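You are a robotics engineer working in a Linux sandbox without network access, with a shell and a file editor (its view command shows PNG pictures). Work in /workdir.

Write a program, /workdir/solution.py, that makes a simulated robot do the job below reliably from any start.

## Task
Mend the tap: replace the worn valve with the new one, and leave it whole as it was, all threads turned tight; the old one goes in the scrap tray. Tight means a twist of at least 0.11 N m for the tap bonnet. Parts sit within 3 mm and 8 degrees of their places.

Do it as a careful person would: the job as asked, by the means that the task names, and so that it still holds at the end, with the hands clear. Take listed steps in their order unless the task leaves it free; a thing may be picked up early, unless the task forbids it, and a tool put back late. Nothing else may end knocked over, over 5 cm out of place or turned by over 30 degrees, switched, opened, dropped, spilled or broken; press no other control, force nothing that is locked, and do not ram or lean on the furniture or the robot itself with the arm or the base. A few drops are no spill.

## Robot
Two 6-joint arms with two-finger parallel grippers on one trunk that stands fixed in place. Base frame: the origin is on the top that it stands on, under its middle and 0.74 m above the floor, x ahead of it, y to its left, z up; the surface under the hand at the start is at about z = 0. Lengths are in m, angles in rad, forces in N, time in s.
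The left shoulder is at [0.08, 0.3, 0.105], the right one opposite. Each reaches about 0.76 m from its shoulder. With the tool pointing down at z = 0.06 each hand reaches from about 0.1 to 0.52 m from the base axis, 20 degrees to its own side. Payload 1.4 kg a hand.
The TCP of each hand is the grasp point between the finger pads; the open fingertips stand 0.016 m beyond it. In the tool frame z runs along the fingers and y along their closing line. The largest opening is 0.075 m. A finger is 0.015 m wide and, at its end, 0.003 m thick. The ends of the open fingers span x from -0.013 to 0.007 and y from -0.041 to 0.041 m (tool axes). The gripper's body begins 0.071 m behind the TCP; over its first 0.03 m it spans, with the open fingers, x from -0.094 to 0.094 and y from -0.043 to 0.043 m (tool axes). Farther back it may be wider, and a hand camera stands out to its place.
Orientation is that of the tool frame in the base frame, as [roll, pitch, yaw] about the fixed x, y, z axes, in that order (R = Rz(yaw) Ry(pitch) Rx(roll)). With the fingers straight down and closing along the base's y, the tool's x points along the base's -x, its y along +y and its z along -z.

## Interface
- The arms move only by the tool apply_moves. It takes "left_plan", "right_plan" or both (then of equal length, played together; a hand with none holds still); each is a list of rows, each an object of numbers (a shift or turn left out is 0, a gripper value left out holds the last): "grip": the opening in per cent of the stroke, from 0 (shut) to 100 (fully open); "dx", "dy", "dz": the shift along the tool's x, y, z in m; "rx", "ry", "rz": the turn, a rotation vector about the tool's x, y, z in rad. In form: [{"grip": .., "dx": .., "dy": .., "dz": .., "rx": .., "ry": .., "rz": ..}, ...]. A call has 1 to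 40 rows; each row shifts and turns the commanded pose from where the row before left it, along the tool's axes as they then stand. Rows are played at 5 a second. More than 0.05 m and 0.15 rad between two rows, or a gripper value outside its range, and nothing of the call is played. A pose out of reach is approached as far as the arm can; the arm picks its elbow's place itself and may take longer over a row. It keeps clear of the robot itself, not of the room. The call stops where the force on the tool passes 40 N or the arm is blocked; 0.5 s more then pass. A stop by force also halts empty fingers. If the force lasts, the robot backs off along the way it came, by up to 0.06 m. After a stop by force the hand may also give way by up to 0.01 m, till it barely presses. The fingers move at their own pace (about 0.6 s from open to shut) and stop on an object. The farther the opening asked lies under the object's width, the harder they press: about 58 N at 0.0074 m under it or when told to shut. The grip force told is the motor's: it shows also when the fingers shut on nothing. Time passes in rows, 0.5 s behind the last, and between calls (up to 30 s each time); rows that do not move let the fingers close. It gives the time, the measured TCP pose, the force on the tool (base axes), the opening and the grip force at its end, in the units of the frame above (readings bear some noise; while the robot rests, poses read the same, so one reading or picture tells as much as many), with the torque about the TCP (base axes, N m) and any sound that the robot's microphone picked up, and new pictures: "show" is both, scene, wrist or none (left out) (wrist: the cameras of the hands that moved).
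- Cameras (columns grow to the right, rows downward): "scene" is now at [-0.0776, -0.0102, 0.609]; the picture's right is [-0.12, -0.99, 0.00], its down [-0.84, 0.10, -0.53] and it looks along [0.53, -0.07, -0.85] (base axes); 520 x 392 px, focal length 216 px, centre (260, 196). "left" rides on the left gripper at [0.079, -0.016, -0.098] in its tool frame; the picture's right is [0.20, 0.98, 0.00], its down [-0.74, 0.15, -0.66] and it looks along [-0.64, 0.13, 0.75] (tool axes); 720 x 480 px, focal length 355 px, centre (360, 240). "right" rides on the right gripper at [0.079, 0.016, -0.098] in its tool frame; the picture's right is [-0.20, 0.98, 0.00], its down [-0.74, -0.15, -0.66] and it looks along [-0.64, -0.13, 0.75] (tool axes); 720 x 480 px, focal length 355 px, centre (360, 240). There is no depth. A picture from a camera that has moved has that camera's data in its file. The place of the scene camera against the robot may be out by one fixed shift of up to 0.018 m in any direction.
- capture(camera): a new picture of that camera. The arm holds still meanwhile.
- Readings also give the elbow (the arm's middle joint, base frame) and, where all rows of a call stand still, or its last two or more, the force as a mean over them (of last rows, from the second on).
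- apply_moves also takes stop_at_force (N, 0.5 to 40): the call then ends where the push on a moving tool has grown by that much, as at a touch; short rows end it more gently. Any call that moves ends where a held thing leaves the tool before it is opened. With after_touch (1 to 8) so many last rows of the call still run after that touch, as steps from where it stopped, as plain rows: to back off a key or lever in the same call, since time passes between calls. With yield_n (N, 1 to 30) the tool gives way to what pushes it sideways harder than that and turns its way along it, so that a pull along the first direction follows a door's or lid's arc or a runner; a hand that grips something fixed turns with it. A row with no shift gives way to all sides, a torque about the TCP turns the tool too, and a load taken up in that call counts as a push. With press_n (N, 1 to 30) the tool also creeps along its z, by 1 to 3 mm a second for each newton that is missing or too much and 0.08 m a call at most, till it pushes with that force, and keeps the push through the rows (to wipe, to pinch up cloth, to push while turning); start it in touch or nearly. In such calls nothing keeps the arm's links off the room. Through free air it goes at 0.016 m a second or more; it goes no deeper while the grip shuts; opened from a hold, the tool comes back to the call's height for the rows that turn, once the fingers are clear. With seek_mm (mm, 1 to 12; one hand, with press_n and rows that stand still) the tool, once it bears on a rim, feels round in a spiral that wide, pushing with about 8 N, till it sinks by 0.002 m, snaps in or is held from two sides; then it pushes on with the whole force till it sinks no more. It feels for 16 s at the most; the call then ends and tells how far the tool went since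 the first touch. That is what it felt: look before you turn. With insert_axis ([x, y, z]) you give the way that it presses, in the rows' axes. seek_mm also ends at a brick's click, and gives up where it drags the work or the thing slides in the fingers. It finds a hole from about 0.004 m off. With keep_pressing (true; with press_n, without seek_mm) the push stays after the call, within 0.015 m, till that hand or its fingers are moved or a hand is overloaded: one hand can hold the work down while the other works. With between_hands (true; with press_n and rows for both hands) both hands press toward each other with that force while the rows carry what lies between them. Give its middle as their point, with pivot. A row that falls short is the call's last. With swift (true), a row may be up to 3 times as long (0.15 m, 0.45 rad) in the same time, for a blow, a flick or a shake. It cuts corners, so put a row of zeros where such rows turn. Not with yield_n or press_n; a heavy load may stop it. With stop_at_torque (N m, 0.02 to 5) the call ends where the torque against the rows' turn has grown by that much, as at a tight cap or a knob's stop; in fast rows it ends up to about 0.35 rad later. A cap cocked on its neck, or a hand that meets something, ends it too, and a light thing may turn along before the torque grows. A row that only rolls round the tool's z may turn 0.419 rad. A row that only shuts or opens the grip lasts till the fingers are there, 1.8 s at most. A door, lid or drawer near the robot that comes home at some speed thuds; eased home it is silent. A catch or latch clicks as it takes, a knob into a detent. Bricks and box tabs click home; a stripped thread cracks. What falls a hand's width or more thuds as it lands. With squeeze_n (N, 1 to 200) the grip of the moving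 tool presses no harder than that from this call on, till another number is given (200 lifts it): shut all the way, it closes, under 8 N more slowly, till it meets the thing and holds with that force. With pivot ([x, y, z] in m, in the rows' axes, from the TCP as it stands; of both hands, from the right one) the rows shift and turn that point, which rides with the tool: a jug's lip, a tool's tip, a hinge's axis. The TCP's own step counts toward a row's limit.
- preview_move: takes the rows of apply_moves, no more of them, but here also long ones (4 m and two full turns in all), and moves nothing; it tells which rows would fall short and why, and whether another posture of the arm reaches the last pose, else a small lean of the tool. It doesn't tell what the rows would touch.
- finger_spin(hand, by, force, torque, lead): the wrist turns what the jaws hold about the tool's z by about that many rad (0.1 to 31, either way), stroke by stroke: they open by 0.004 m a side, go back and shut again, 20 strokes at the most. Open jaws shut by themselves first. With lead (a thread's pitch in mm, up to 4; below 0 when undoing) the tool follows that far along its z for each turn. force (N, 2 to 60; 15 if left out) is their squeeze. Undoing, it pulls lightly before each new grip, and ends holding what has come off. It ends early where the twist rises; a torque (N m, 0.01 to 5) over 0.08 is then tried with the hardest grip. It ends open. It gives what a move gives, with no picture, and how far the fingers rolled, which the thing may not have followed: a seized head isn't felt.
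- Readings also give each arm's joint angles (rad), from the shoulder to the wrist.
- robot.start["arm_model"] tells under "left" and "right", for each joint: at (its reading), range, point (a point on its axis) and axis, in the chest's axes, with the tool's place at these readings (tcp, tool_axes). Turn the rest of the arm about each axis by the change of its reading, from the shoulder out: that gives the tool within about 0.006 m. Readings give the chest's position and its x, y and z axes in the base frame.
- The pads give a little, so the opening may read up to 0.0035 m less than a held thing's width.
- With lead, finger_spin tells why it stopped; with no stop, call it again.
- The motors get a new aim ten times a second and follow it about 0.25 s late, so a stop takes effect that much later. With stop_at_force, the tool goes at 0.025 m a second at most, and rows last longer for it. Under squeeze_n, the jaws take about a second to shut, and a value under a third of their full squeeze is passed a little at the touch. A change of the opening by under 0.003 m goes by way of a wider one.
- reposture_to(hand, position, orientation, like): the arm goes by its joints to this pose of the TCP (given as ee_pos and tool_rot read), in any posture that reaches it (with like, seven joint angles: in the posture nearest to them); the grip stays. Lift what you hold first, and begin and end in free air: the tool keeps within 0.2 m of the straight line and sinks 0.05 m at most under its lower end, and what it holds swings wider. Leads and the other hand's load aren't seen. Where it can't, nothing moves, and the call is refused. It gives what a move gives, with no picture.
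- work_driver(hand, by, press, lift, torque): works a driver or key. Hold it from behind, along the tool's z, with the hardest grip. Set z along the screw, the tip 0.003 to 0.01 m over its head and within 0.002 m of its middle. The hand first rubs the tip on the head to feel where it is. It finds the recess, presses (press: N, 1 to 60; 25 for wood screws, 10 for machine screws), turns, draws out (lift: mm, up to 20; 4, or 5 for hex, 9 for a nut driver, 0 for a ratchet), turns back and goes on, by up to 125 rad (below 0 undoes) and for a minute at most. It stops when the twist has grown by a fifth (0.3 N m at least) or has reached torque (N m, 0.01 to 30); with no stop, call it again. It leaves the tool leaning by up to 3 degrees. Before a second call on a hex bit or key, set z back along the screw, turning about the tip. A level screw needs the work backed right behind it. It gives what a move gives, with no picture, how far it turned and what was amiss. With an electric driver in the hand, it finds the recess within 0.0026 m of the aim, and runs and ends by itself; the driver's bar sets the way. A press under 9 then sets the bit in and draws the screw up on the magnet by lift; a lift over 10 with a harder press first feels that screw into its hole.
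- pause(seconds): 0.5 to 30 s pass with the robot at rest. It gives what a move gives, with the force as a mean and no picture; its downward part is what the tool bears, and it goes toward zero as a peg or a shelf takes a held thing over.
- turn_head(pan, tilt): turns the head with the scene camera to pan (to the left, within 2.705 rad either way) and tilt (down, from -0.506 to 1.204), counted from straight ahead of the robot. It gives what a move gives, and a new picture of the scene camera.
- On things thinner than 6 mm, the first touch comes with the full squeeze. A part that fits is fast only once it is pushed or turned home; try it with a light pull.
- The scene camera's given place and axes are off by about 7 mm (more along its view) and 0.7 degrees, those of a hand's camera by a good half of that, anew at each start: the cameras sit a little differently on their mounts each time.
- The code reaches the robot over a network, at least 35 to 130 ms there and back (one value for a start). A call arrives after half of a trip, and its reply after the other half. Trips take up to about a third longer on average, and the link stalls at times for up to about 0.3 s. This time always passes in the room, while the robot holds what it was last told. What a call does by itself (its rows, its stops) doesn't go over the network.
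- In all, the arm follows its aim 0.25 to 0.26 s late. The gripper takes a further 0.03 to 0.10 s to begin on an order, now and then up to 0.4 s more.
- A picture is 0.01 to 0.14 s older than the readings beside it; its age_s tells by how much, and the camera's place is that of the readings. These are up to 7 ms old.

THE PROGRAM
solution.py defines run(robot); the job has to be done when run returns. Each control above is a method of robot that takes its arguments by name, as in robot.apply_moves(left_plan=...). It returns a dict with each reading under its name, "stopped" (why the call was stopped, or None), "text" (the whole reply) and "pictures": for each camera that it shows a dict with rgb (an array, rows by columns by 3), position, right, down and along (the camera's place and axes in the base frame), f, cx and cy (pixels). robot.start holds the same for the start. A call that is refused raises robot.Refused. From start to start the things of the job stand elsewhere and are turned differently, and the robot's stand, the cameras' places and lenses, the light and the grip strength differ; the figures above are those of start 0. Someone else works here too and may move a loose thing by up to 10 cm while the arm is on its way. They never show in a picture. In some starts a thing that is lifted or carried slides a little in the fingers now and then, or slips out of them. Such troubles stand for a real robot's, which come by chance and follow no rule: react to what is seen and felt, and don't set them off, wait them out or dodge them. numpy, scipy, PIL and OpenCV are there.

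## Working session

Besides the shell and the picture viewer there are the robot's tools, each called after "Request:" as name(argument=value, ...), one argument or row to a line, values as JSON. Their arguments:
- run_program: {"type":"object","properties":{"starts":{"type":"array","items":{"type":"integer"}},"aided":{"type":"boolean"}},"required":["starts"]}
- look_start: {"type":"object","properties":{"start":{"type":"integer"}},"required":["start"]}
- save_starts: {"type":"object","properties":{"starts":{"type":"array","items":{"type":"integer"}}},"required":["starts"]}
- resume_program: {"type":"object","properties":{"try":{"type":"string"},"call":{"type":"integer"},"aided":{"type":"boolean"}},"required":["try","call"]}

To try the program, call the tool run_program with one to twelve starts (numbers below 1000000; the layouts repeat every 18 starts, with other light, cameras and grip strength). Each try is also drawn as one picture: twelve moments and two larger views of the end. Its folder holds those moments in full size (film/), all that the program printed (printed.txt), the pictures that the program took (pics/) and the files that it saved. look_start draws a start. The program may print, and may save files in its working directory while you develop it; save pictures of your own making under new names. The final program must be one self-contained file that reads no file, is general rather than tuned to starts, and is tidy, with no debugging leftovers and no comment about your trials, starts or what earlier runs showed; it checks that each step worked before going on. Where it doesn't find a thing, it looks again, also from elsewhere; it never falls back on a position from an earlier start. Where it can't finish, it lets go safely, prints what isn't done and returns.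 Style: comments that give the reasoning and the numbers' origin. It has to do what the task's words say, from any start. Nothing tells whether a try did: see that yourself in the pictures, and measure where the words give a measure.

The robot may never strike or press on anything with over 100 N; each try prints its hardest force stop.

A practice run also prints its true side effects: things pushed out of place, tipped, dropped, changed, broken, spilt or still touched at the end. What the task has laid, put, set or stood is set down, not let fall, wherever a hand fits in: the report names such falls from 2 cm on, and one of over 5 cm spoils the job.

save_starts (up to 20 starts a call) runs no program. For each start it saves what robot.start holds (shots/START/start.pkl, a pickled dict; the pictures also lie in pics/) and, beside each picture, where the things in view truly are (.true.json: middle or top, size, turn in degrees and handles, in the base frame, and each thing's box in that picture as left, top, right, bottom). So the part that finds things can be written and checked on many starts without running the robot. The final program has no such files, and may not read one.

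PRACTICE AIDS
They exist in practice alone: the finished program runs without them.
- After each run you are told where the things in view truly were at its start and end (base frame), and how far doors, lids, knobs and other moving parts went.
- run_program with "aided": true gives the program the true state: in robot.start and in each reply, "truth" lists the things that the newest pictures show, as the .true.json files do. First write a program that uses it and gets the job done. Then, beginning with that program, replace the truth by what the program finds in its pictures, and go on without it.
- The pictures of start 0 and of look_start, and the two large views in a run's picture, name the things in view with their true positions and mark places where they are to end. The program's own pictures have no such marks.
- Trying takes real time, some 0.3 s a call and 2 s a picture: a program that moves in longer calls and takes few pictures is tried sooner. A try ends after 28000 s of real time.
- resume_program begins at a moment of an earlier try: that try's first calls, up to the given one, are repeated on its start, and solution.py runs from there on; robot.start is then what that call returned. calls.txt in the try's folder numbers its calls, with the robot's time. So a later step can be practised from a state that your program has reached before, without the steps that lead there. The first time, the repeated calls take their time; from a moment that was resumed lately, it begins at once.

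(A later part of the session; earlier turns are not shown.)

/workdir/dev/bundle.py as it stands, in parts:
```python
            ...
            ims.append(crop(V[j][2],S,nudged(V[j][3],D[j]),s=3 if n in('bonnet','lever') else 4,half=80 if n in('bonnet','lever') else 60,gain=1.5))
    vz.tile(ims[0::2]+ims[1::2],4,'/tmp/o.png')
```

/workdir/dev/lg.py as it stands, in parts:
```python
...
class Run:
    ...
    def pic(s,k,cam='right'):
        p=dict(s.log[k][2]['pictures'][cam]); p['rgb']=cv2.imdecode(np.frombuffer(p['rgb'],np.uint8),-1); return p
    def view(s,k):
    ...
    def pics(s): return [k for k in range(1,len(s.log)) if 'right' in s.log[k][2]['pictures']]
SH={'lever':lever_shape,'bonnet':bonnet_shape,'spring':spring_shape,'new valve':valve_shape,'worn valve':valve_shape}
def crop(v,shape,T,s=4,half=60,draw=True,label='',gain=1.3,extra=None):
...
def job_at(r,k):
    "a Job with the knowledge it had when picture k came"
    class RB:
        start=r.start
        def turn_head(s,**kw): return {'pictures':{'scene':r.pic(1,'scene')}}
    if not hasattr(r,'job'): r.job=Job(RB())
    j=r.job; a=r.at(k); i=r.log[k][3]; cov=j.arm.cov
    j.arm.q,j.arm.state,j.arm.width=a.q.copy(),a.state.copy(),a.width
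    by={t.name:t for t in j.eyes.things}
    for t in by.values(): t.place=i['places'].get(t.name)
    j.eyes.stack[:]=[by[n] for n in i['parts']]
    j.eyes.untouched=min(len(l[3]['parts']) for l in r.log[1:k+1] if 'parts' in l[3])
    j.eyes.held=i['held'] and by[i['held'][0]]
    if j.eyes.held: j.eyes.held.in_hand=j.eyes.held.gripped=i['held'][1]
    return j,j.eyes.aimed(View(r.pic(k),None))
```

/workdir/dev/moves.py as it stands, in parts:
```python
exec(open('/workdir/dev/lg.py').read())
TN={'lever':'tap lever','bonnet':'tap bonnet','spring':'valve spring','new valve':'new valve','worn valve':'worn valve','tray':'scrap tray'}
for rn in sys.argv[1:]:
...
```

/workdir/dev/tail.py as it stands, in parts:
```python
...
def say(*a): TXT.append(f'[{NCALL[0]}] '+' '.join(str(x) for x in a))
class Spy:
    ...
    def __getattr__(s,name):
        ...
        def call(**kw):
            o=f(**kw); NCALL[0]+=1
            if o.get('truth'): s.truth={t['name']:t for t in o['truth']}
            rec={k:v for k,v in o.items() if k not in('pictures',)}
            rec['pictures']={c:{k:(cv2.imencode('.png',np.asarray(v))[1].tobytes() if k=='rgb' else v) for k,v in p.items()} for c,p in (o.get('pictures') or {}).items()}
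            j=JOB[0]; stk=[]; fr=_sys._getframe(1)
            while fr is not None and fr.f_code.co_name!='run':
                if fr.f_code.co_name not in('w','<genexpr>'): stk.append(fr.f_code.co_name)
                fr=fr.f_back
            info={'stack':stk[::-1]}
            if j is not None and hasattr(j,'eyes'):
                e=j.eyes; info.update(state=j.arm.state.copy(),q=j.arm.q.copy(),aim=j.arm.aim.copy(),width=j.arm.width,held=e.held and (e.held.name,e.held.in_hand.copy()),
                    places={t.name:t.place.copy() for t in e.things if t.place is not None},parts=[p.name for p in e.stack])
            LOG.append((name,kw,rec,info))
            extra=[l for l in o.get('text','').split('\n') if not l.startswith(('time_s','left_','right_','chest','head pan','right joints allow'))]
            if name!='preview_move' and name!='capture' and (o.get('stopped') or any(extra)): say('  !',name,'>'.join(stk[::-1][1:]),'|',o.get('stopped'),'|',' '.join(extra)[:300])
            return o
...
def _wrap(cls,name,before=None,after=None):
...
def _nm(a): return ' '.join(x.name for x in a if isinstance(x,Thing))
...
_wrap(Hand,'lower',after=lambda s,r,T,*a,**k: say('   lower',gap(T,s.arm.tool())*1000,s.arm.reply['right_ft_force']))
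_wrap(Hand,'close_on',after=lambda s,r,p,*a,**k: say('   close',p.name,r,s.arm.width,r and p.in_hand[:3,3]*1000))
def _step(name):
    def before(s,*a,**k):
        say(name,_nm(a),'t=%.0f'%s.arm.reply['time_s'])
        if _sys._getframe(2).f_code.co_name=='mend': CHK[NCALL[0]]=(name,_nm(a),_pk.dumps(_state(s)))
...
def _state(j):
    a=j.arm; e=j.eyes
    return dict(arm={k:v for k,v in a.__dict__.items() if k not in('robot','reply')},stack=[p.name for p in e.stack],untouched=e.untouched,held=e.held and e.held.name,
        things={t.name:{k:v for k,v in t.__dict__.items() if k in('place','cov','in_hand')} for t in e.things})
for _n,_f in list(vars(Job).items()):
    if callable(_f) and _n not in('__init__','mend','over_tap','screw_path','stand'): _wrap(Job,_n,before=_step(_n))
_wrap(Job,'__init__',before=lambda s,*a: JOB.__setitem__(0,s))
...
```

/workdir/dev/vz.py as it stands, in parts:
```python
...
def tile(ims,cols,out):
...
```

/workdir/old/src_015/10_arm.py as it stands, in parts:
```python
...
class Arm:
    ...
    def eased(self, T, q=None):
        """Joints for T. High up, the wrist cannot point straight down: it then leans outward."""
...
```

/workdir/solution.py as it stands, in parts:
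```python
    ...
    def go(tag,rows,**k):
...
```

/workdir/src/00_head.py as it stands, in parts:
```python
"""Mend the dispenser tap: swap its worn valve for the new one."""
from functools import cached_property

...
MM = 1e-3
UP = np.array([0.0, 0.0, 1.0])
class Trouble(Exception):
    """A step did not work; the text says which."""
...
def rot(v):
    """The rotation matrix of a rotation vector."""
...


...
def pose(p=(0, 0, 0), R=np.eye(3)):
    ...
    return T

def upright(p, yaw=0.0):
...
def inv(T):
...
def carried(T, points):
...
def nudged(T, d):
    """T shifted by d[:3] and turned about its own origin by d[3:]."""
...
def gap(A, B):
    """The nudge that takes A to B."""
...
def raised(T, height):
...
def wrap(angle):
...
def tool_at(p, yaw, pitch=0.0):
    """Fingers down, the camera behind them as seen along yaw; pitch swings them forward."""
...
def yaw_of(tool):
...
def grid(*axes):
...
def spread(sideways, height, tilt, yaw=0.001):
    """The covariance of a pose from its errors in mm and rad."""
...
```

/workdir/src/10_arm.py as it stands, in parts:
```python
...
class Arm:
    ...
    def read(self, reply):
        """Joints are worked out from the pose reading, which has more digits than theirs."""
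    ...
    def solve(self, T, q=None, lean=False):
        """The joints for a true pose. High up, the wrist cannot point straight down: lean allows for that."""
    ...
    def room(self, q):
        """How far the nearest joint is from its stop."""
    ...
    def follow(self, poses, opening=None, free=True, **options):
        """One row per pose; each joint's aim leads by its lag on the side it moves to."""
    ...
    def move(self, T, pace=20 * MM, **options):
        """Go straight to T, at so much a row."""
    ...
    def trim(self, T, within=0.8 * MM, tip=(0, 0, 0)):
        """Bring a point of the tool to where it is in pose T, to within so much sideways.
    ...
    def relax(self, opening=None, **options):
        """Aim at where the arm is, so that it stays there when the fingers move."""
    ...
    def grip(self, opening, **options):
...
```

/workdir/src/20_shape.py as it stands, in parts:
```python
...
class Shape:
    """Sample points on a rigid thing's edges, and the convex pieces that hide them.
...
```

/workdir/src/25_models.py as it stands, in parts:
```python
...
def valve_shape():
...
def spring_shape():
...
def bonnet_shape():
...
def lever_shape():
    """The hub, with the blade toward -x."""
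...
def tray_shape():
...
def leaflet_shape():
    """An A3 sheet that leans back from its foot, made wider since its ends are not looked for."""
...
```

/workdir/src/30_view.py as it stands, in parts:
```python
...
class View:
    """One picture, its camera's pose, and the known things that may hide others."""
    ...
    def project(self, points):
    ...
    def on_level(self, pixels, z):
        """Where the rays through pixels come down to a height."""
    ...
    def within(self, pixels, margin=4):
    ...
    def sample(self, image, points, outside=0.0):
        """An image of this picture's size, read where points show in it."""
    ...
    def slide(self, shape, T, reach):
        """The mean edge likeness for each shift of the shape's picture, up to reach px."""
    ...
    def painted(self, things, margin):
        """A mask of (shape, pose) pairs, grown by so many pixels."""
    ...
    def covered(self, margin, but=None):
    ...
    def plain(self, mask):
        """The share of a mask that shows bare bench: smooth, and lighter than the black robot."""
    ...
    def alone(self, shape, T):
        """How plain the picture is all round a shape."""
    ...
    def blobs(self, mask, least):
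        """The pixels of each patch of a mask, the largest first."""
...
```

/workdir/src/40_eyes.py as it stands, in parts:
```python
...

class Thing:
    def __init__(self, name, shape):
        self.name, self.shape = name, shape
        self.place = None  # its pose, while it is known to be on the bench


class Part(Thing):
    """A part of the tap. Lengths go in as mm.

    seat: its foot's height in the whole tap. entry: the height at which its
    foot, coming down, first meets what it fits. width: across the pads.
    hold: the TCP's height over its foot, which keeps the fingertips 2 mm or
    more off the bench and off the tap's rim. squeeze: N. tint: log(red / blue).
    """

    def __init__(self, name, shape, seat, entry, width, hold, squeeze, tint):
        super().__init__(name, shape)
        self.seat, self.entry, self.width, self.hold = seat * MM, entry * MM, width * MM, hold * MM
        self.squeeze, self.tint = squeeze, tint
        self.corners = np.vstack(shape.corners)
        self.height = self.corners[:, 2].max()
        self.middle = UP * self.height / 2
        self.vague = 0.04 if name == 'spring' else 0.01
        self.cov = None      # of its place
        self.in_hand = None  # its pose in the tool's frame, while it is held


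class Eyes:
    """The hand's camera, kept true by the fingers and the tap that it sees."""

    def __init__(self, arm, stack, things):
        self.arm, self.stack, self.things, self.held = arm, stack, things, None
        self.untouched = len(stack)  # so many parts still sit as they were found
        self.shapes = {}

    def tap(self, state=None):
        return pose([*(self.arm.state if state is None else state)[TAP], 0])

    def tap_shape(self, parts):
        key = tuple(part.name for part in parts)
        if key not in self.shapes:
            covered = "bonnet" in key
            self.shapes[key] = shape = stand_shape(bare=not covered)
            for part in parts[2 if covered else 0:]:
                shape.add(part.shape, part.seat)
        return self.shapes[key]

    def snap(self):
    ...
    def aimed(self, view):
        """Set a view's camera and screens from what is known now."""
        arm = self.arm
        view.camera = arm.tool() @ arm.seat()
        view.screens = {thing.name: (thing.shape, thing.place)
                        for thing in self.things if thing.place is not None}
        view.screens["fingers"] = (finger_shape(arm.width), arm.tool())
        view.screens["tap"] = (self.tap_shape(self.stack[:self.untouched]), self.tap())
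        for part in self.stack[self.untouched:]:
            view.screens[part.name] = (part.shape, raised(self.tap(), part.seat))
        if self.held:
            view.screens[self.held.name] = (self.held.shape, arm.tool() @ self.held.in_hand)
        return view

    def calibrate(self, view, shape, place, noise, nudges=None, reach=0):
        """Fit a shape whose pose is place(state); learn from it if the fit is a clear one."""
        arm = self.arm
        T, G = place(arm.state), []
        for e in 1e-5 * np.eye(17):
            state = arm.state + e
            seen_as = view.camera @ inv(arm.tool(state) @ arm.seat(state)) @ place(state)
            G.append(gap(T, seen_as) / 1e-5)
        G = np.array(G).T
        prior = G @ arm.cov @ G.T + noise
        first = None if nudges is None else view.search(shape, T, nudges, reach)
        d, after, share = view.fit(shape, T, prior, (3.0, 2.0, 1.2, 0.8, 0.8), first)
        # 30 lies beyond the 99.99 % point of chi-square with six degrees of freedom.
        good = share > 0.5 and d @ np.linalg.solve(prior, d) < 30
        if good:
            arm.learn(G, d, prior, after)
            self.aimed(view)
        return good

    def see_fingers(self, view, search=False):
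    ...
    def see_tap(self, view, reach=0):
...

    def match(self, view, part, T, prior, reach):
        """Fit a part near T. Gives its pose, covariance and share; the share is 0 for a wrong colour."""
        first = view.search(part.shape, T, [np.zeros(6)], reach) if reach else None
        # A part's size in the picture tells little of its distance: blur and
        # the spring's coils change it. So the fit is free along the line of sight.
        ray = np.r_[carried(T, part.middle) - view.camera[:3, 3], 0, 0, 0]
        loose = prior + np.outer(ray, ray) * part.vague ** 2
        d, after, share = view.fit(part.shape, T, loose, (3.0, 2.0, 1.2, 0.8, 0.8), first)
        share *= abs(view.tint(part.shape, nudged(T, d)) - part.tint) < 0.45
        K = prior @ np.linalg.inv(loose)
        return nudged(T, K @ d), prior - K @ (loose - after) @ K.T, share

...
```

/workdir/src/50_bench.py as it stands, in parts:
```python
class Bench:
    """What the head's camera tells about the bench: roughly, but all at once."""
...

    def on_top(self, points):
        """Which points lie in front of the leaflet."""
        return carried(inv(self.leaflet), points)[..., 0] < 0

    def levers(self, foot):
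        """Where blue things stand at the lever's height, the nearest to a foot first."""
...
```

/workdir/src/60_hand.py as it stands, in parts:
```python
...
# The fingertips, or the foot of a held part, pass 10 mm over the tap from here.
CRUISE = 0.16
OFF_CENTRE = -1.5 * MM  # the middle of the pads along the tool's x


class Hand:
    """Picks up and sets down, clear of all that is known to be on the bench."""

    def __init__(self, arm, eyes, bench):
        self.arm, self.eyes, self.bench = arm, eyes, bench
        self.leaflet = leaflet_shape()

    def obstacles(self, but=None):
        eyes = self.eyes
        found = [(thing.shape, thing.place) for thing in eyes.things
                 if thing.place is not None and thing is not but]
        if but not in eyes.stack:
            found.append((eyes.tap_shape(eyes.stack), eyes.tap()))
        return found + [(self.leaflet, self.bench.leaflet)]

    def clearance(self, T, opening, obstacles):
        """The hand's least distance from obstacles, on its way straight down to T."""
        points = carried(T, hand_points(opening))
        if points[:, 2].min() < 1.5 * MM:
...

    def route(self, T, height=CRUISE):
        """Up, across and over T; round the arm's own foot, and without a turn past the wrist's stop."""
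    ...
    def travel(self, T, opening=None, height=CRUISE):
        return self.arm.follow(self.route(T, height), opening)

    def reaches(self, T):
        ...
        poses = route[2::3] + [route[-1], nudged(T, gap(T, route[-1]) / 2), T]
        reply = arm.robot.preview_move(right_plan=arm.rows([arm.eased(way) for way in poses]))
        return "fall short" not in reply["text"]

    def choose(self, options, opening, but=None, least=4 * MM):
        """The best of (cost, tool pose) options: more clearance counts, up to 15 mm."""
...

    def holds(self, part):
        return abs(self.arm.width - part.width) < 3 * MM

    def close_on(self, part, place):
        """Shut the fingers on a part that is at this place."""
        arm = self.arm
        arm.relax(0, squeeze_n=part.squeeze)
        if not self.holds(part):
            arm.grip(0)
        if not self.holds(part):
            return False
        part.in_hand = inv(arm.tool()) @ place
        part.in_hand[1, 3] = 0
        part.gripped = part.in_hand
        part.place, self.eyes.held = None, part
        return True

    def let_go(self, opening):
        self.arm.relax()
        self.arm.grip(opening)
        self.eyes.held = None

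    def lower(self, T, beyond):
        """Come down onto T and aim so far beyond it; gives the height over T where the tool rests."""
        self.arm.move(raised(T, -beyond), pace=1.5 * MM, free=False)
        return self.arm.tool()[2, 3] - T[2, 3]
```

```bash
cd /workdir; python3 - <<'E'
def sub(f,a,b):
    s=open(f).read(); assert s.count(a)==1,(f,a,s.count(a)); open(f,'w').write(s.replace(a,b))
def between(f,a,b,new):
    s=open(f).read(); i=s.index(a); j=s.index(b,i) if b else len(s); open(f,'w').write(s[:i]+new+s[j:])
f='src/40_eyes.py'
between(f,'class Thing:','    def tap(self','''class Thing:
    def __init__(self, name, shape):
        self.name, self.shape = name, shape
        self.place = None  # its pose, while it is known to be on the bench
        self.last = None   # where it was when it went missing


class Part(Thing):
    """A part of the tap. Lengths go in as mm.

    seat: its foot's height in the whole tap. entry: the height at which its
    foot, coming down, first meets what it fits. slack: how far off the axis it
    still goes in. width: across the pads. hold: the TCP's height over its foot,
    which keeps the fingertips 2 mm or more off the bench and the tap's rim.
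    tint: log(red / blue). vague: how far its size in a picture may be out.
    """

    def __init__(self, name, shape, seat, entry, slack, width, hold, tint=0.0, vague=0.01, headings=1):
        super().__init__(name, shape)
        self.seat, self.entry, self.slack, self.width, self.hold = np.array([seat, entry, slack, width, hold]) * MM
        self.tint, self.vague = tint, vague
        self.opening = max(self.width + 16 * MM, 36 * MM)
        self.middle = UP * np.vstack(shape.corners)[:, 2].max() / 2
        self.rests = [upright([0, 0, 0], 2 * np.pi * k / headings) for k in range(headings)]
        self.level = self.seat  # its foot's height, while it is on the tap
        self.cov = None         # of its place
        self.gripped = None     # its pose in the tool's frame when the fingers shut
        self.in_hand = None     # the same as last seen


class Eyes:
    """The hand's camera, kept true by the fingers and the tap that it sees."""

    def __init__(self, arm, bench, stack, loose, tray):
        self.arm, self.bench, self.tray = arm, bench, tray
        self.stack, self.parts, self.held = stack, stack + loose, None
        self.untouched = len(stack)  # so many parts still sit as they were found
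        self.shapes = {}

    def on_bench(self):
        return [thing for thing in self.parts + [self.tray] if thing.place is not None]

    def unstack(self, part):
        self.stack.remove(part)
        self.untouched = min(self.untouched, len(self.stack))

''')
sub(f,"shape.add(part.shape, part.seat)","shape.add(part.shape, part.seat)")
sub(f,'''{thing.name: (thing.shape, thing.place)
                        for thing in self.things if thing.place is not None}''','''{thing.name: (thing.shape, thing.place) for thing in self.on_bench()}''')
sub(f,"raised(self.tap(), part.seat))","raised(self.tap(), part.level))")
sub(f,"view.fit(shape, T, prior, (3.0, 2.0, 1.2, 0.8, 0.8), first)","view.fit(shape, T, prior, first)")
sub(f,'''        # 30 lies beyond the 99.99 % point of chi-square with six degrees of freedom.
        good = share > 0.5 and''','''        # A wrong fit finds steps under a third of its points at most. 30 lies
        # beyond the 99.99 % point of chi-square with six degrees of freedom.
        good = share > 0.4 and''')
between(f,'    def match(',None,'''    def match(self, view, part, T, prior, reach=0, nudges=np.zeros((1, 6))):
        """Fit a part near T. Gives its pose, covariance and share; the share is 0 for a wrong colour."""
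        first = view.search(part.shape, T, nudges, reach) if reach else None
        # A part's size in the picture tells little of its distance: blur and
        # the spring's coils change it. So the fit is free along the line of sight.
        ray = np.r_[carried(T, part.middle) - view.camera[:3, 3], 0, 0, 0]
        loose = prior + np.outer(ray, ray) * part.vague ** 2
        d, after, share = view.fit(part.shape, T, loose, first)
        share *= abs(view.tint(part.shape, nudged(T, d)) - part.tint) < 0.45
        K = prior @ np.linalg.inv(loose)
        return nudged(T, K @ d), prior - K @ (loose - after) @ K.T, share

    def see(self, view, part, reach=0):
        """Is a loose part where it is thought to be? If so, its place gets more exact."""
        T, cov, share = self.match(view, part, part.place, part.cov + spread(0.4, 0.15, 0.003), reach)
        if share > CLEAR:
            part.place, part.cov = T, cov
        return share > CLEAR

    def see_held(self, view):
        """Measure the held part in the fingers. It can slide along the pads and turn between them."""
        part, tool = self.held, self.arm.tool()
        T, (x, y, z) = tool @ part.gripped, tool[:3, :3].T
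        ways = np.array([np.r_[x, 0, 0, 0], np.r_[z, 0, 0, 0], np.r_[np.cross(y, (T - tool)[:3, 3]), y]])
        play = spread(0.3, 0.3, 0.01, 0.02)
        snug, slid = (ways.T @ np.diag(np.square(sizes)) @ ways + play
                      for sizes in ([1.5 * MM, MM, 0.03], [2 * MM, 5 * MM, 0.15]))
        seen, _, share = self.match(view, part, T, snug, 6)
        d = gap(T, seen)
        if share > CLEAR and d @ np.linalg.solve(snug, d) < 16:
            part.in_hand = inv(tool) @ seen
            return True
        nudges = grid([0], np.arange(-4, 13, 4) * MM, np.arange(-0.3, 0.31, 0.1)) @ ways
        seen, _, share = self.match(view, part, T, slid, 12, nudges)
        if share > CLEAR:
            part.in_hand = part.gripped = inv(tool) @ seen
        return share > CLEAR

    def see_on_tap(self, view, part):
        """The height of a part's foot if it stands on the tap's axis, else None."""
        fits = [self.match(view, part, raised(self.tap(), level), spread(0.5, 1.5, 0.02, 0.1))
                for level in np.arange(part.seat, part.entry + 2 * MM, 2 * MM)]
        T, _, share = max(fits, key=lambda fit: fit[2])
        return T[2, 3] if share > CLEAR else None

    def find(self, view, thing):
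        """Look all over a picture for the tray or a loose part."""
        if thing is self.tray:
            return self.find_tray(view)
        part, guesses = thing, []
        view.screens.pop(part.name, None)
        for spot in self.busy_spots(view, part):
            for rest in part.rests:
                T = pose(spot * [1, 1, 0] - carried(rest, part.middle) * [1, 1, 0]) @ rest
                middle, score = carried(T, part.middle), view.slide(part.shape, T, 24)
                shift = np.array(np.unravel_index(score.argmax(), score.shape))[::-1] - 24
                moved = view.on_level(view.project(middle) + shift, middle[2])
                guesses.append((score.max(), pose(moved - middle) @ T))
        guesses.sort(key=lambda guess: -guess[0])
        guesses = [T for _, T in guesses[:40] if view.in_sight(part.shape, T) > 0.7]
        fits = [self.match(view, part, T, spread(4, 1.2, 0.01, 0.15)) for T in guesses[:10]]
        # Bits of larger things can pass for a part, but have no bare bench round them.
        for T, cov, share in sorted(fits, key=lambda fit: -fit[2]):
            if share > CLEAR + 0.07 and view.alone(part.shape, T) > 0.75:
                part.place, part.cov = T, cov + spread(2, 0.5, 0.01)
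                self.aimed(view)
                return True
        return False

    def busy_spots(self, view, part):
        """Points of the bench, 40 px apart, near which something unknown of the part's colour shows."""
        tinted = np.abs(view.log[..., 0] - view.log[..., 2] - part.tint) < 0.5
        strange = (view.slope > 0.02) & tinted & ~view.covered(5)
        busy = cv2.boxFilter(strange.astype(np.float32), -1, (41, 41), normalize=False)
        anchors = grid(np.arange(20, busy.shape[1], 40), np.arange(20, busy.shape[0], 40))
        spots = view.on_level(anchors[busy[anchors[:, 1], anchors[:, 0]] > 30], part.middle[2])
        near = np.linalg.norm(spots - view.camera[:3, 3], axis=1) < 0.42
        return spots[near & self.bench.on_top(spots)]

    def find_tray(self, view):
        """The tray's place from a red patch of its size that the picture's border does not cut."""
        for blob in view.blobs(view.red(), 200):
            outline = view.on_level(cv2.convexHull(blob)[:, 0], 12 * MM)[:, :2] / MM
            middle, (a, b), angle = cv2.minAreaRect(outline.astype(np.float32))
            if view.within(blob, 1).all() and 70 < min(a, b) < 115 and 95 < max(a, b) < 145:
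                self.tray.place = upright([*np.array(middle) * MM, 0], np.radians(angle + 90 * (a > b)))
                return True
        return False

    def see_tray(self, view):
        """Is the tray's floor red where it is thought to be, as far as it is in sight?"""
        floor = carried(self.tray.place, grid(np.arange(-24, 25, 8), np.arange(-32, 33, 8), [4]) * MM)
        in_sight = view.sample(view.covered(3, self.tray.shape), floor, 1) == 0
        return in_sight.sum() > 8 and view.sample(view.red(), floor[in_sight]).mean() > 0.85

    def see_room(self, view, spot):
        """Is the bench bare within 25 mm of a spot, as far as it is in sight?"""
        disc = Shape()
        disc.rod(25, 0, 1)
        return view.plain(view.painted([(disc, pose(spot))], 0) & ~view.covered(5)) > 0.95


''')
sub(f,"class Thing:","""CLEAR = 0.45  # a part counts as seen where this share of its edge points finds a step


class Thing:""")

f='src/60_hand.py'
between(f,'CRUISE = 0.16','    def clearance(','''CRUISE = 0.16
OFF_CENTRE = -1.5 * MM  # the middle of the pads along the tool's x
SQUEEZE = 38  # N; on the bonnet's 18 mm radius the pads then pass on over 0.6 N m


class Hand:
    """Moves the hand, clear of all that is known to be on the bench."""

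    def __init__(self, arm, eyes):
        self.arm, self.eyes = arm, eyes
        self.leaflet = leaflet_shape()

    def obstacles(self, but=None):
        eyes = self.eyes
        return [(thing.shape, thing.place) for thing in eyes.on_bench() if thing is not but] + [
            (eyes.tap_shape(eyes.stack), eyes.tap()), (self.leaflet, eyes.bench.leaflet)]

''')
sub(f,"        return self.arm.follow(self.route(T, height), opening)","        self.arm.follow(self.route(T, height), opening)")
sub(f,"[arm.eased(way) for way in poses]","[arm.solve(way, lean=True) for way in poses]")
between(f,'    def holds(',None,'''    def holds(self, part):
        return abs(self.arm.width - part.width) < 3 * MM

    def close_on(self, part, place):
        """Shut the fingers on a part that is at this place."""
        arm = self.arm
        arm.relax(0, squeeze_n=SQUEEZE)
        if not self.holds(part):
            arm.grip(0)
        if not self.holds(part):
            raise Trouble(f"the fingers missed the {part.name}")
        part.in_hand = part.gripped = inv(arm.tool()) @ place
        part.in_hand[1, 3] = 0
        part.place, self.eyes.held = None, part

    def look(self):
        """A picture with a part in hand, which must still be there."""
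        part = self.eyes.held
        if not self.holds(part):
            raise Trouble(f"the {part.name} has left the fingers")
        return self.eyes.look()

    def let_go(self, part):
        self.arm.relax()
        self.arm.grip(part.opening)
        self.eyes.held = None

    def lower(self, T, beyond=5 * MM):
        """Come down onto T and aim so far beyond it; gives the height over T where the tool rests.

        The arm gives about 1 mm per newton. Going in stages, and ending where
        the tool lags, keeps the push on an obstacle under 8 N.
        """
        over = self.arm.tool()[2, 3] - T[2, 3]
        while True:
            aim = over - 7 * MM if over > 3 * MM else -beyond
            self.arm.move(raised(T, aim), pace=1.5 * MM, free=False)
            over = self.arm.tool()[2, 3] - T[2, 3]
            if aim == -beyond or over > aim + 3.5 * MM:
                return over


''')
f='src/50_bench.py'
s=open(f).read(); open(f,'w').write(s.lstrip('\n'))
E
cat > src/70_job.py <<'E'
# ---------------------------------------------------------------- the job

PITCH = 2 * MM      # of the bonnet's right-hand thread
THREAD = 6 * MM     # three turns
HALF_STROKE = 1.8   # the wrist rolls 2.06 rad either way
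# The wrist's friction reads as 0.05 to 0.1 N m, so this is well over the 0.11 asked for.
TIGHT = 0.27
# Reach, bearing and roll of poses from which the hand's camera covers the whole bench.
LOOKOUTS = [(0.2, 0.9, 0), (0.28, 0.6, 0), (0.13, 1.2, -0.6), (0.28, 1.2, 0.6), (0.13, 0, 1.2),
            (0.28, 0.6, -0.6), (0.28, 1.2, 1.2), (0.2, 0, -1.2), (0.28, 0.9, -1.8), (0.28, 0.3, -1.2)]


class Job:
    def __init__(self, robot):
        self.robot, self.arm = robot, Arm(robot)
        valve = dict(seat=73, entry=95, slack=1.2, width=7.8, hold=43)
        self.worn = Part("worn valve", valve_shape(), **valve, tint=0.9)
        self.valve = Part("new valve", valve_shape(), **valve)
        self.spring = Part("spring", spring_shape(), seat=89, entry=120, slack=1.6, width=13, hold=26, vague=0.04)
        self.bonnet = Part("bonnet", bonnet_shape(), seat=84, entry=95, slack=0.7, width=36, hold=20)
        self.lever = Part("lever", lever_shape(), seat=111.5, entry=125.5, slack=1, width=28.2, hold=19,
                          tint=-1.0, headings=24)
        self.tray = Thing("scrap tray", tray_shape())
        self.bench = Bench(robot.turn_head(pan=-0.45, tilt=1.1)["pictures"]["scene"])
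        self.eyes = Eyes(self.arm, self.bench, [self.worn, self.spring, self.bonnet, self.lever],
                         [self.valve], self.tray)
        self.hand = Hand(self.arm, self.eyes)

    # -------------------------------------------------------- looking

    def over_tap(self, roll=0.0, height=CRUISE):
        p = self.eyes.tap()[:3, 3]
        return tool_at(p + UP * height, self.arm.bearing(p) + roll)

    def lookout(self, reach, bearing, roll):
        return upright(self.arm.points[0] * [1, 1, 0], bearing) @ tool_at([reach, 0, CRUISE], roll)

    def find_tap(self):
        """Find the tap by its blue lever: where the head saw one, else anywhere within reach."""
        arm, eyes, bench = self.arm, self.eyes, self.bench
        middle = np.array([-12 * MM, 0, 0])  # of the lever's blue patch, from the tap's axis
        spots = bench.levers(arm.points[0])[:2] + [self.lookout(*at)[:3, 3] for at in LOOKOUTS[:5]]
        for spot in spots:
            # The arm may still be 15 mm out, so this first look is from higher up.
            self.hand.travel(tool_at([*(spot - middle)[:2], 0.19], arm.bearing(spot)), STROKE, 0.19)
            view = eyes.snap()
            eyes.see_fingers(view) or eyes.see_fingers(view, search=True)
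            for blob in view.blobs(view.blue(), 600):
                blue = view.on_level(blob, 0.126).mean(0)
                arm.state[TAP] = (blue - middle)[:2]
                if eyes.see_tap(eyes.aimed(view), reach=30):
                    return spot - middle
        raise Trouble("the tap was not found")

    def survey(self):
        """Find everything. Seeing the tap from very different postures also calibrates the arm."""
        arm, eyes, bench = self.arm, self.eyes, self.bench
        eyes.see_fingers(eyes.aimed(View(self.robot.start["pictures"]["right"], None)), search=True)
        spot = self.find_tap()
        bearing, seen = arm.bearing(eyes.tap()[:3, 3]), 0
        for T in (self.over_tap(-1.2), self.lookout(0.13, bearing, 0), self.lookout(0.3, bearing + 0.6, -1.9),
                  self.over_tap(0.3), self.over_tap(1.5)):
            self.hand.travel(T)
            view = eyes.snap()
            eyes.see_fingers(view)
            seen += eyes.see_tap(view, reach=12) or eyes.see_tap(view)
            if self.valve.place is None:
                eyes.find(view, self.valve)
        if seen < 3:
            raise Trouble("the tap was not seen well enough to work on it")
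        bench.shift(eyes.tap()[:3, 3] - spot)
        eyes.find_tray(bench.view)
        for thing in (self.tray, self.valve):
            if thing.place is None:
                self.search(thing)

    def search(self, thing):
        """Look from one place after another, first from those that face where it last was."""
        if thing.place is not None:
            thing.last, thing.place = thing.place[:3, 3], None
        poses = [self.lookout(*at) for at in LOOKOUTS]
        if thing.last is not None:
            # The middle of the picture falls on the bench 0.12 m ahead of the fingers.
            poses.sort(key=lambda T: np.linalg.norm((carried(T, [-0.12, 0, 0]) - thing.last)[:2]))
        for T in poses:
            self.hand.travel(T, STROKE)
            if self.eyes.find(self.eyes.look(), thing):
                return
        raise Trouble(f"the {thing.name} was not found")

    def see_on_tap(self, part):
        """Is the part on the tap? If so, it goes on the stack at the height where it is seen."""
        eyes = self.eyes
        if part in eyes.stack:
            eyes.unstack(part)
        for roll in (0.0, -1.0, 1.0):
            self.hand.travel(self.over_tap(roll), STROKE)
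            level = eyes.see_on_tap(eyes.look(), part)
            if level is not None:
                part.level = level
                eyes.stack.append(part)
                return True
        return False

    # -------------------------------------------------------- on the bench

    def pick_up(self, part):
        """Come down on a loose part, looking on the way, for someone may move it."""
        arm, eyes, hand = self.arm, self.eyes, self.hand
        if part.place is None:
            self.search(part)
        options = []
        for yaw, pitch in grid([0, -0.35, 0.35, np.pi] if part is self.lever else np.arange(0, 2 * np.pi, 0.2),
                               [0, -0.25, 0.25]):
            T = part.place @ hand.grasp(part, yaw, pitch)
            cost = 0.5 * abs(wrap(yaw_of(T) - arm.bearing(T[:3, 3]))) + 6 * abs(pitch)
            cost += 3 * abs(yaw) * (part is self.lever) - 3 * hand.in_sight(raised(T, 0.02), part, part.place)
            options.append((cost, T))
        T = hand.choose(options, part.opening, part)
        if T is None:
            raise Trouble(f"the {part.name} is out of reach")
        grasp = inv(part.place) @ T
        hand.travel(T, part.opening)
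        for height, reach in ((75 * MM, 12), (30 * MM, 4), (0, 0)):
            arm.move(raised(part.place @ grasp, height), pace=12 * MM)
            view = eyes.look()
            if not eyes.see(view, part, reach):
                eyes.find(view, part) or self.search(part)
                raise Trouble(f"the {part.name} was not where it had been")
        arm.trim(part.place @ grasp)
        hand.close_on(part, part.place)
        arm.move(raised(arm.tool(), 20 * MM), pace=8 * MM)
        hand.look()

    def stand(self, part, spot, least):
        """The best tool pose for standing the held part on a spot, or None."""
        bearing, options = self.arm.bearing(spot), []
        for yaw in np.arange(0, 2 * np.pi, 0.3):
            T = upright(spot, yaw) @ inv(part.in_hand)
            # The lever is to be taken again with its blade toward the arm.
            options.append((0.5 * abs(wrap((yaw if part is self.lever else yaw_of(T)) - bearing)), T))
        return self.hand.choose(options, part.opening, least=least)

    def set_down(self, part, T):
        """Lower the held part from over the tool pose T until it stands, and let go."""
        arm, eyes, hand = self.arm, self.eyes, self.hand
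        arm.move(raised(T, 15 * MM), pace=15 * MM)
        view = hand.look()
        if part is self.worn and not eyes.see_tray(view):
            raise Trouble("the scrap tray is not where it had been")
        hand.lower(T, 7 * MM)
        place = arm.tool() @ part.in_hand
        hand.let_go(part)
        part.place = upright(place[:3, 3], np.arctan2(place[1, 0], place[0, 0]))
        part.cov = spread(2, 0.5, 0.02, 0.05)
        arm.move(raised(arm.tool(), 25 * MM), pace=8 * MM)
        return eyes.see(eyes.look(), part, 6)

    def park(self, part):
        """Stand the held part on bare bench, near the tap but a hand's room from everything."""
        arm, eyes, hand = self.arm, self.eyes, self.hand
        spots = grid(np.arange(0.1, 0.4, 0.01), np.arange(-0.33, 0.05, 0.01), [0.0])
        reach = np.linalg.norm((spots - arm.points[0])[:, :2], axis=1)
        away = np.linalg.norm(spots - carried(eyes.tap(), [0.015, 0, 0]), axis=1)
        good = (self.bench.free(spots) > 0.03) & (reach > 0.17) & (reach < 0.38) & (away > 0.1)
        taken = [thing.place[:3, 3] for thing in eyes.on_bench()]
        for spot in spots[good][np.argsort(away[good])][::2]:
            if all(np.linalg.norm(spot - other) > 0.085 for other in taken):
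                T = self.stand(part, spot, 12 * MM)
                if T is not None:
                    hand.travel(T)
                    if eyes.see_room(hand.look(), spot):
                        self.set_down(part, T)
                        return
                    taken.append(spot)
        raise Trouble(f"there is no room to set the {part.name} down")

    def scrap(self, part):
        """Stand the held part in the middle of the tray."""
        eyes, hand, tray = self.eyes, self.hand, self.tray
        for _ in range(3):
            T = None if tray.place is None else self.stand(part, carried(tray.place, UP * 4 * MM), 4 * MM)
            if T is not None:
                hand.travel(T)
                if eyes.see_tray(hand.look()):
                    break
            self.search(tray)
        else:
            raise Trouble("the scrap tray is out of reach")
        if not self.set_down(part, T):
            self.search(part)
        if not self.scrapped(part):
            raise Trouble(f"the {part.name} is not in the tray")

    def scrapped(self, part):
        if part.place is None or self.tray.place is None:
            return False
        middle = carried(inv(self.tray.place) @ part.place, part.middle)
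        return (np.abs(middle) < np.array([35, 47, 35]) * MM).all()

    # -------------------------------------------------------- at the tap

    def grip_on_tap(self, part, roll, height=CRUISE):
        """Grip the tap's top part where it sits."""
        arm, eyes, hand = self.arm, self.eyes, self.hand
        yaw = 0.0 if part is self.lever else arm.bearing(eyes.tap()[:3, 3]) + roll

        def goal(over=0.0):
            return raised(eyes.tap(), part.level + over) @ hand.grasp(part, yaw)
        hand.travel(goal(), part.opening, height)
        if height:
            arm.move(goal(10 * MM), pace=10 * MM)
            eyes.look()
            arm.move(goal(), pace=4 * MM)
        arm.trim(goal())
        hand.close_on(part, raised(eyes.tap(), part.level))

    def turn_bonnet(self, angle, pace, push=0.0, **options):
        """Turn the held bonnet round the tap's axis, following the thread."""
        arm, axis, part = self.arm, self.eyes.tap(), self.bonnet
        T, n = inv(axis) @ raised(arm.tool(), -push), int(np.ceil(abs(angle) / pace))
        arm.follow([axis @ upright(UP * PITCH * a / (2 * np.pi), a) @ T for a in angle * np.arange(1, n + 1) / n],
                   free=False, **options)
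        part.level = np.clip(part.level + PITCH * angle / (2 * np.pi), part.seat, part.seat + THREAD)

    def undo_bonnet(self):
        """Stroke by stroke, until the bonnet follows a light pull (6 mm of aim, about 8 N)."""
        arm, part = self.arm, self.bonnet
        for stroke in range(9):
            self.grip_on_tap(part, -HALF_STROKE, 0 if stroke else CRUISE)
            self.turn_bonnet(2 * HALF_STROKE, 0.14)
            if part.level > part.seat + THREAD - MM:
                T = arm.tool()
                arm.move(raised(T, 6 * MM), pace=2 * MM, free=False)
                if arm.tool()[2, 3] - T[2, 3] > 4 * MM:
                    return
            self.hand.let_go(part)
        raise Trouble("the bonnet does not come undone")

    def take_off(self, part):
        arm, hand = self.arm, self.hand
        if part is self.bonnet:
            self.undo_bonnet()
        else:
            self.grip_on_tap(part, 0.0)
        arm.move(raised(arm.tool(), max(part.entry - part.level, 0) + 3 * MM), pace=3 * MM, free=False)
        self.eyes.unstack(part)
        hand.travel(arm.tool())
        hand.look()

    def lead_in(self, part, roll, level):
        """Bring the held part down into its place until it rests, with its foot at that level.

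        A part that misses is lifted and tried a little aside, in a widening
        spiral; dragged over the rim it would tilt in the fingers.
        """
        arm, eyes, hand = self.arm, self.eyes, self.hand
        yaw = 0.0 if part is self.lever else arm.bearing(eyes.tap()[:3, 3]) + roll - yaw_of(inv(part.in_hand))

        def goal(level, aside=np.zeros(3)):
            return eyes.tap() @ upright(aside + UP * level, yaw) @ inv(part.in_hand)
        if arm.room(arm.solve(goal(level))) < 0.01:
            raise Trouble(f"the {part.name} is held awkwardly")
        hand.travel(goal(level))
        hand.look()
        for attempt in range(14):
            arm.move(goal(part.entry + 4 * MM), pace=4 * MM)
            hand.look()
            aside = rot(UP * 2.4 * attempt)[:, 0] * 0.6 * part.slack * np.sqrt(max(attempt - 1, 0))
            arm.trim(goal(part.entry + 2 * MM, aside), 0.35 * MM, part.in_hand[:3, 3])
            arm.dip(arm.tool()[2, 3] - goal(part.entry - 3 * MM)[2, 3])
            if hand.lower(goal(level, aside)) < 2 * MM:
                part.level = level
                eyes.stack.append(part)
                return goal(level)
        raise Trouble(f"the {part.name} does not go into its place")

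    def snap_on(self, part):
        """Press the lever home, in steps of about 5 N, until it is heard to snap."""
        self.arm.heard = ""
        T = self.lead_in(part, 0.0, part.seat + MM)
        for beyond in (10, 15, 20):
            self.hand.lower(T, beyond * MM)
            if "snap" in self.arm.heard:
                return
        raise Trouble("the lever does not snap on")

    def screw_on(self, part):
        """Turn the bonnet down under a light push: quickly at first, then feeling for the twist."""
        arm = self.arm
        self.lead_in(part, HALF_STROKE, part.seat + THREAD)
        for stroke in range(8):
            if stroke:
                self.hand.let_go(part)
                self.grip_on_tap(part, HALF_STROKE, 0)
            left, push, twist = 2 * HALF_STROKE, 3 * MM, 0.0
            while left > 0.01:
                # The twist rises over the last 0.4 rad, and steeply at the very end.
                step = 1.2 if part.level > part.seat + 1.5 * MM else 0.15 if twist < 0.14 else 0.05
                self.turn_bonnet(-min(step, left), 0.14 if step > 1 else 0.075, push)
                left, push, twist = left - step, 0.0, arm.reply["right_ft_torque"][2]
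                if twist > TIGHT:
                    return
        raise Trouble("the bonnet does not get tight")

    # -------------------------------------------------------- the steps

    def remove(self, part):
        if part in self.eyes.stack:
            self.take_off(part)
        elif part is self.worn and not self.scrapped(part):
            self.pick_up(part)
        else:
            return
        (self.scrap if part is self.worn else self.park)(part)

    def install(self, part):
        if part in self.eyes.stack:
            self.take_off(part)
        else:
            self.pick_up(part)
        if part is self.bonnet:
            self.screw_on(part)
        elif part is self.lever:
            self.snap_on(part)
        else:
            self.lead_in(part, 0.0, part.seat)
        self.hand.let_go(part)
        if not self.see_on_tap(part) or abs(part.level - part.seat) > 2.5 * MM:
            raise Trouble(f"the {part.name} does not sit in its place")
        part.level = part.seat

    def free_hand(self, part):
        """After a trouble: leave the part where it is safe, on the tap or on the bench."""
        arm, eyes, hand = self.arm, self.eyes, self.hand
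        if eyes.held and hand.holds(part) and part not in eyes.stack:
            self.park(part)
        elif eyes.held or arm.width < part.opening - 4 * MM:
            if part.place is None:
                part.last = arm.tool()[:3, 3]
            hand.let_go(part)
        hand.travel(arm.tool())

    def persist(self, step, part):
        """Do a step; after a trouble, see where the part has got to and begin the step anew."""
        for attempts_left in range(6, -1, -1):
            try:
                if attempts_left < 6:
                    self.free_hand(part)
                    if part.place is None and not self.see_on_tap(part):
                        self.search(part)
                return step(part)
            except Trouble as trouble:
                if not attempts_left:
                    raise
                print(f"Trying again, since {trouble}.")

    def mend(self):
        steps = [(self.remove, part) for part in (self.lever, self.bonnet, self.spring, self.worn)]
        steps += [(self.install, part) for part in (self.valve, self.spring, self.bonnet, self.lever)]
        try:
            self.survey()
            while steps:
                self.persist(*steps[0])
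                steps.pop(0)
            print("The tap is mended.")
        except Trouble as trouble:
            print(f"Stopped, since {trouble}. Not done:",
                  ", ".join(f"{step.__name__} the {part.name}" for step, part in steps))
        with suppress(Trouble):
            if steps:
                self.free_hand(steps[0][1])
            self.hand.travel(self.arm.tool(), height=0.22)


def run(robot):
    Job(robot).mend()
E
python3 - <<'E'
def sub(f,a,b):
    s=open(f).read(); assert s.count(a)==1,(f,a,s.count(a)); open(f,'w').write(s.replace(a,b))
sub('/workdir/src/00_head.py','from functools','from contextlib import suppress\nfrom functools')
sub('/workdir/src/50_bench.py','    def on_top(','''    def shift(self, error):
        """Take in how far from the head's guess the hand found the tap: up to 30 mm, if it is the same thing."""
        if np.linalg.norm(error[:2]) < 0.045:
            self.view.camera[:2, 3] += error[:2]
            self.leaflet[:2, 3] += error[:2]

    def on_top(''')
sub('/workdir/src/70_job.py',"""            self.hand.travel(T, STROKE)
            if self.eyes.find""","""            self.hand.travel(T, None if self.eyes.held else STROKE)
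            if self.eyes.find""")
t='/workdir/dev/tail.py'
s=open(t).read()
s=s.replace("for t in e.things if t.place is not None}","for t in e.on_bench()}")
s=s.replace("things={t.name:{k:v for k,v in t.__dict__.items() if k in('place','cov','in_hand')} for t in e.things})","things={t.name:{k:v for k,v in t.__dict__.items() if k in('place','cov','in_hand','gripped','level','last')} for t in e.parts+[e.tray]})")
s=s.replace("not in('__init__','mend','over_tap','screw_path','stand')","not in('__init__','mend','over_tap','lookout','stand','turn_bonnet','scrapped','grip_on_tap','remove','install')")
s=s.replace("say(name,_nm(a),'t=%.0f'%s.arm.reply['time_s'])","say(name,_nm(a),'t=%.0f'%s.arm.reply['time_s'])")
s=s.replace("_wrap(Hand,'close_on',after=lambda s,r,p,*a,**k: say('   close',p.name,r,s.arm.width,r and p.in_hand[:3,3]*1000))","""_wrap(Hand,'close_on',after=lambda s,r,p,*a,**k: say('   close',p.name,s.arm.width,p.in_hand[:3,3]*1000))
_wrap(Eyes,'see_on_tap',after=lambda s,r,v,p: say('   on_tap',p.name,r and round((r-p.seat)*1000,1)))
_wrap(Eyes,'see_tray',after=lambda s,r,v: say('   tray',int(r)))
_wrap(Eyes,'see_room',after=lambda s,r,v,p: say('   room',int(r)))
_wrap(Job,'screw_on',after=lambda s,r,p: say('   twist',s.arm.reply['right_ft_torque'][2]))
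_init=Trouble.__init__
def _tr(s,*a): _init(s,*a); say('TROUBLE',*a)
Trouble.__init__=_tr""")
open(t,'w').write(s)
l='/workdir/dev/lg.py'; s=open(l).read(); s=s.replace("for t in j.eyes.things}","for t in j.eyes.parts+[j.tray]}"); open(l,'w').write(s)
E
dev/mk.sh; pip list 2>/dev/null | grep -i "flake\|lint\|pycode"
```

```text
ok
```

```bash
cd /workdir; cat > /tmp/a.py <<'E'
exec(open('/workdir/dev/lg.py').read())
import collections
LAST=[]; _m=Eyes.match
def mm(s,*a,**k):
    o=_m(s,*a,**k); LAST.append(o[2]); return o
Eyes.match=mm
for s in (2,3,4,5,8,9):
    r=Run(f'015_start{s}'); out=[]; fp=0; n=0; tf=0; miss=[]
    for k in r.pics()[1:-1]+r.pics()[-1:]:
        j,v=job_at(r,k); st=r.log[k][3]['stack']; e=j.eyes
        if st[1] in('fit_on','screw_on') and not e.held:
            p=e.stack[-1]; e.unstack(p); e.aimed(v); LAST.clear(); l=e.see_on_tap(v,p); out.append(f'{p.name} {l and round((l-p.seat)*1000,1)} {max(LAST):.2f}')
            nx={'new valve':j.spring,'spring':j.bonnet,'bonnet':j.lever}.get(p.name)
            if nx: LAST.clear(); e.see_on_tap(v,nx); out.append(f'(not {max(LAST):.2f})')
        if st[1]=='set_down' and e.held:
            if e.held is j.worn: out.append(f'tray {e.see_tray(v)}')
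        if st[1]=='lift_off' and e.held:
            T=r.log[k+6][3]; 
        if k<125 and not e.held:
            for p in (j.spring,j.bonnet,j.valve,j.lever):
                old=p.place
                if old is None and p is j.valve: continue
                p.place=None; e.aimed(v); t0=time.time(); ok=e.find(v,p) if p not in e.stack else e.find(v,Part('x',SH[p.name](),1,1,1,1,1,p.tint,p.vague,len(p.rests))); tf=max(tf,time.time()-t0); n+=1
                if ok and (old is None or np.linalg.norm(old[:3,3]-p.place[:3,3])>.012): fp+=1; out.append(f'FP {k} {p.name}')
                if not ok and old is not None and v.in_sight(p.shape,old)>.8 and np.linalg.norm(old[:3,3]-v.camera[:3,3])<.38 and carried(inv(v.camera),old[:3,3])[2]>.03: miss.append((k,p.name))
                p.place=old
    print(s,out,'finds',n,'fp',fp,'miss',miss,'t %.1f'%tf)
E
python3 /tmp/a.py
```

```text
2 ['tray True', 'new valve -0.2 0.73', '(not 0.46)', 'spring None 0.37', '(not 0.14)', 'bonnet -0.1 0.50', '(not 0.00)', 'lever -0.2 0.81'] finds 63 fp 0 miss [] t 2.2
3 ['FP 7 spring', 'FP 11 spring', 'FP 13 spring', 'FP 90 spring', 'tray True', 'new valve 2.5 0.83', '(not 0.52)', 'spring 17.9 0.56', '(not 0.31)', 'bonnet 1.1 0.65', '(not 0.00)'] finds 51 fp 4 miss [] t 2.0
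4 ['FP 7 spring', 'tray True'] finds 58 fp 1 miss [(86, 'lever'), (104, 'lever')] t 1.6
5 ['FP 7 spring', 'FP 11 spring', 'FP 16 spring', 'FP 34 spring', 'FP 89 spring', 'FP 106 spring', 'tray True', 'new valve 0.6 0.89', '(not 0.50)', 'spring 10.2 0.53', '(not 0.29)', 'bonnet 0.6 0.71', '(not 0.00)', 'lever -0.2 0.84'] finds 50 fp 6 miss [] t 1.8
8 ['tray True', 'new valve 2.7 0.82', '(not 0.42)', 'spring 24.5 0.52', '(not 0.20)', 'bonnet 2.8 0.62', '(not 0.00)', 'lever 0.4 0.85'] finds 63 fp 0 miss [(121, 'bonnet')] t 1.7
9 ['tray True', 'new valve 1.7 0.78', '(not 0.45)', 'spring None 0.42', '(not 0.21)', 'bonnet -0.2 0.48', '(not 0.00)', 'lever -0.6 0.85'] finds 51 fp 0 miss [(86, 'bonnet'), (104, 'bonnet')] t 1.5
```

```bash
cd /workdir; cat > /tmp/a.py <<'E'
exec(open('/workdir/dev/lg.py').read())
ims=[]
for s,nm in ((2,'spring'),(3,'spring'),(9,'spring'),(3,'new valve'),(8,'new valve'),(8,'bonnet')):
    r=Run(f'015_start{s}')
    for k in r.pics():
        st=r.log[k][3]['stack']; i=r.log[k][3]
        if st[1] in('fit_on','screw_on') and not i['held'] and i['parts'][-1]==nm:
            j,v=job_at(r,k); p=j.eyes.stack[-1]; ims.append(crop(v,p.shape,raised(j.eyes.tap(),p.seat),s=3,half=55,gain=1.1,label=f'{s} {nm}'))
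for s,k in ((3,7),(5,11),(5,89)):
    r=Run(f'015_start{s}'); j,v=job_at(r,k); p=Part('x',spring_shape(),1,1,1,1,1,0,.04); j.eyes.find(v,p); ims.append(crop(v,p.shape,p.place,s=3,half=55,label=str(p.place[:2,3]*1000)))
for s,k,n in ((4,86,'lever'),(8,121,'bonnet'),(9,86,'bonnet')):
    r=Run(f'015_start{s}'); j,v=job_at(r,k); p=getattr(j,n); T,_,sh=j.eyes.match(v,p,p.place,spread(4,1.2,.01,.15),10); ims.append(crop(v,p.shape,T,s=3,half=55,label=f'{sh:.2f} {v.alone(p.shape,T):.2f} {v.in_sight(p.shape,T):.2f}'))
vz.tile(ims,4,'/tmp/o.png')
E
python3 /tmp/a.py
```

```text
(no output)
```

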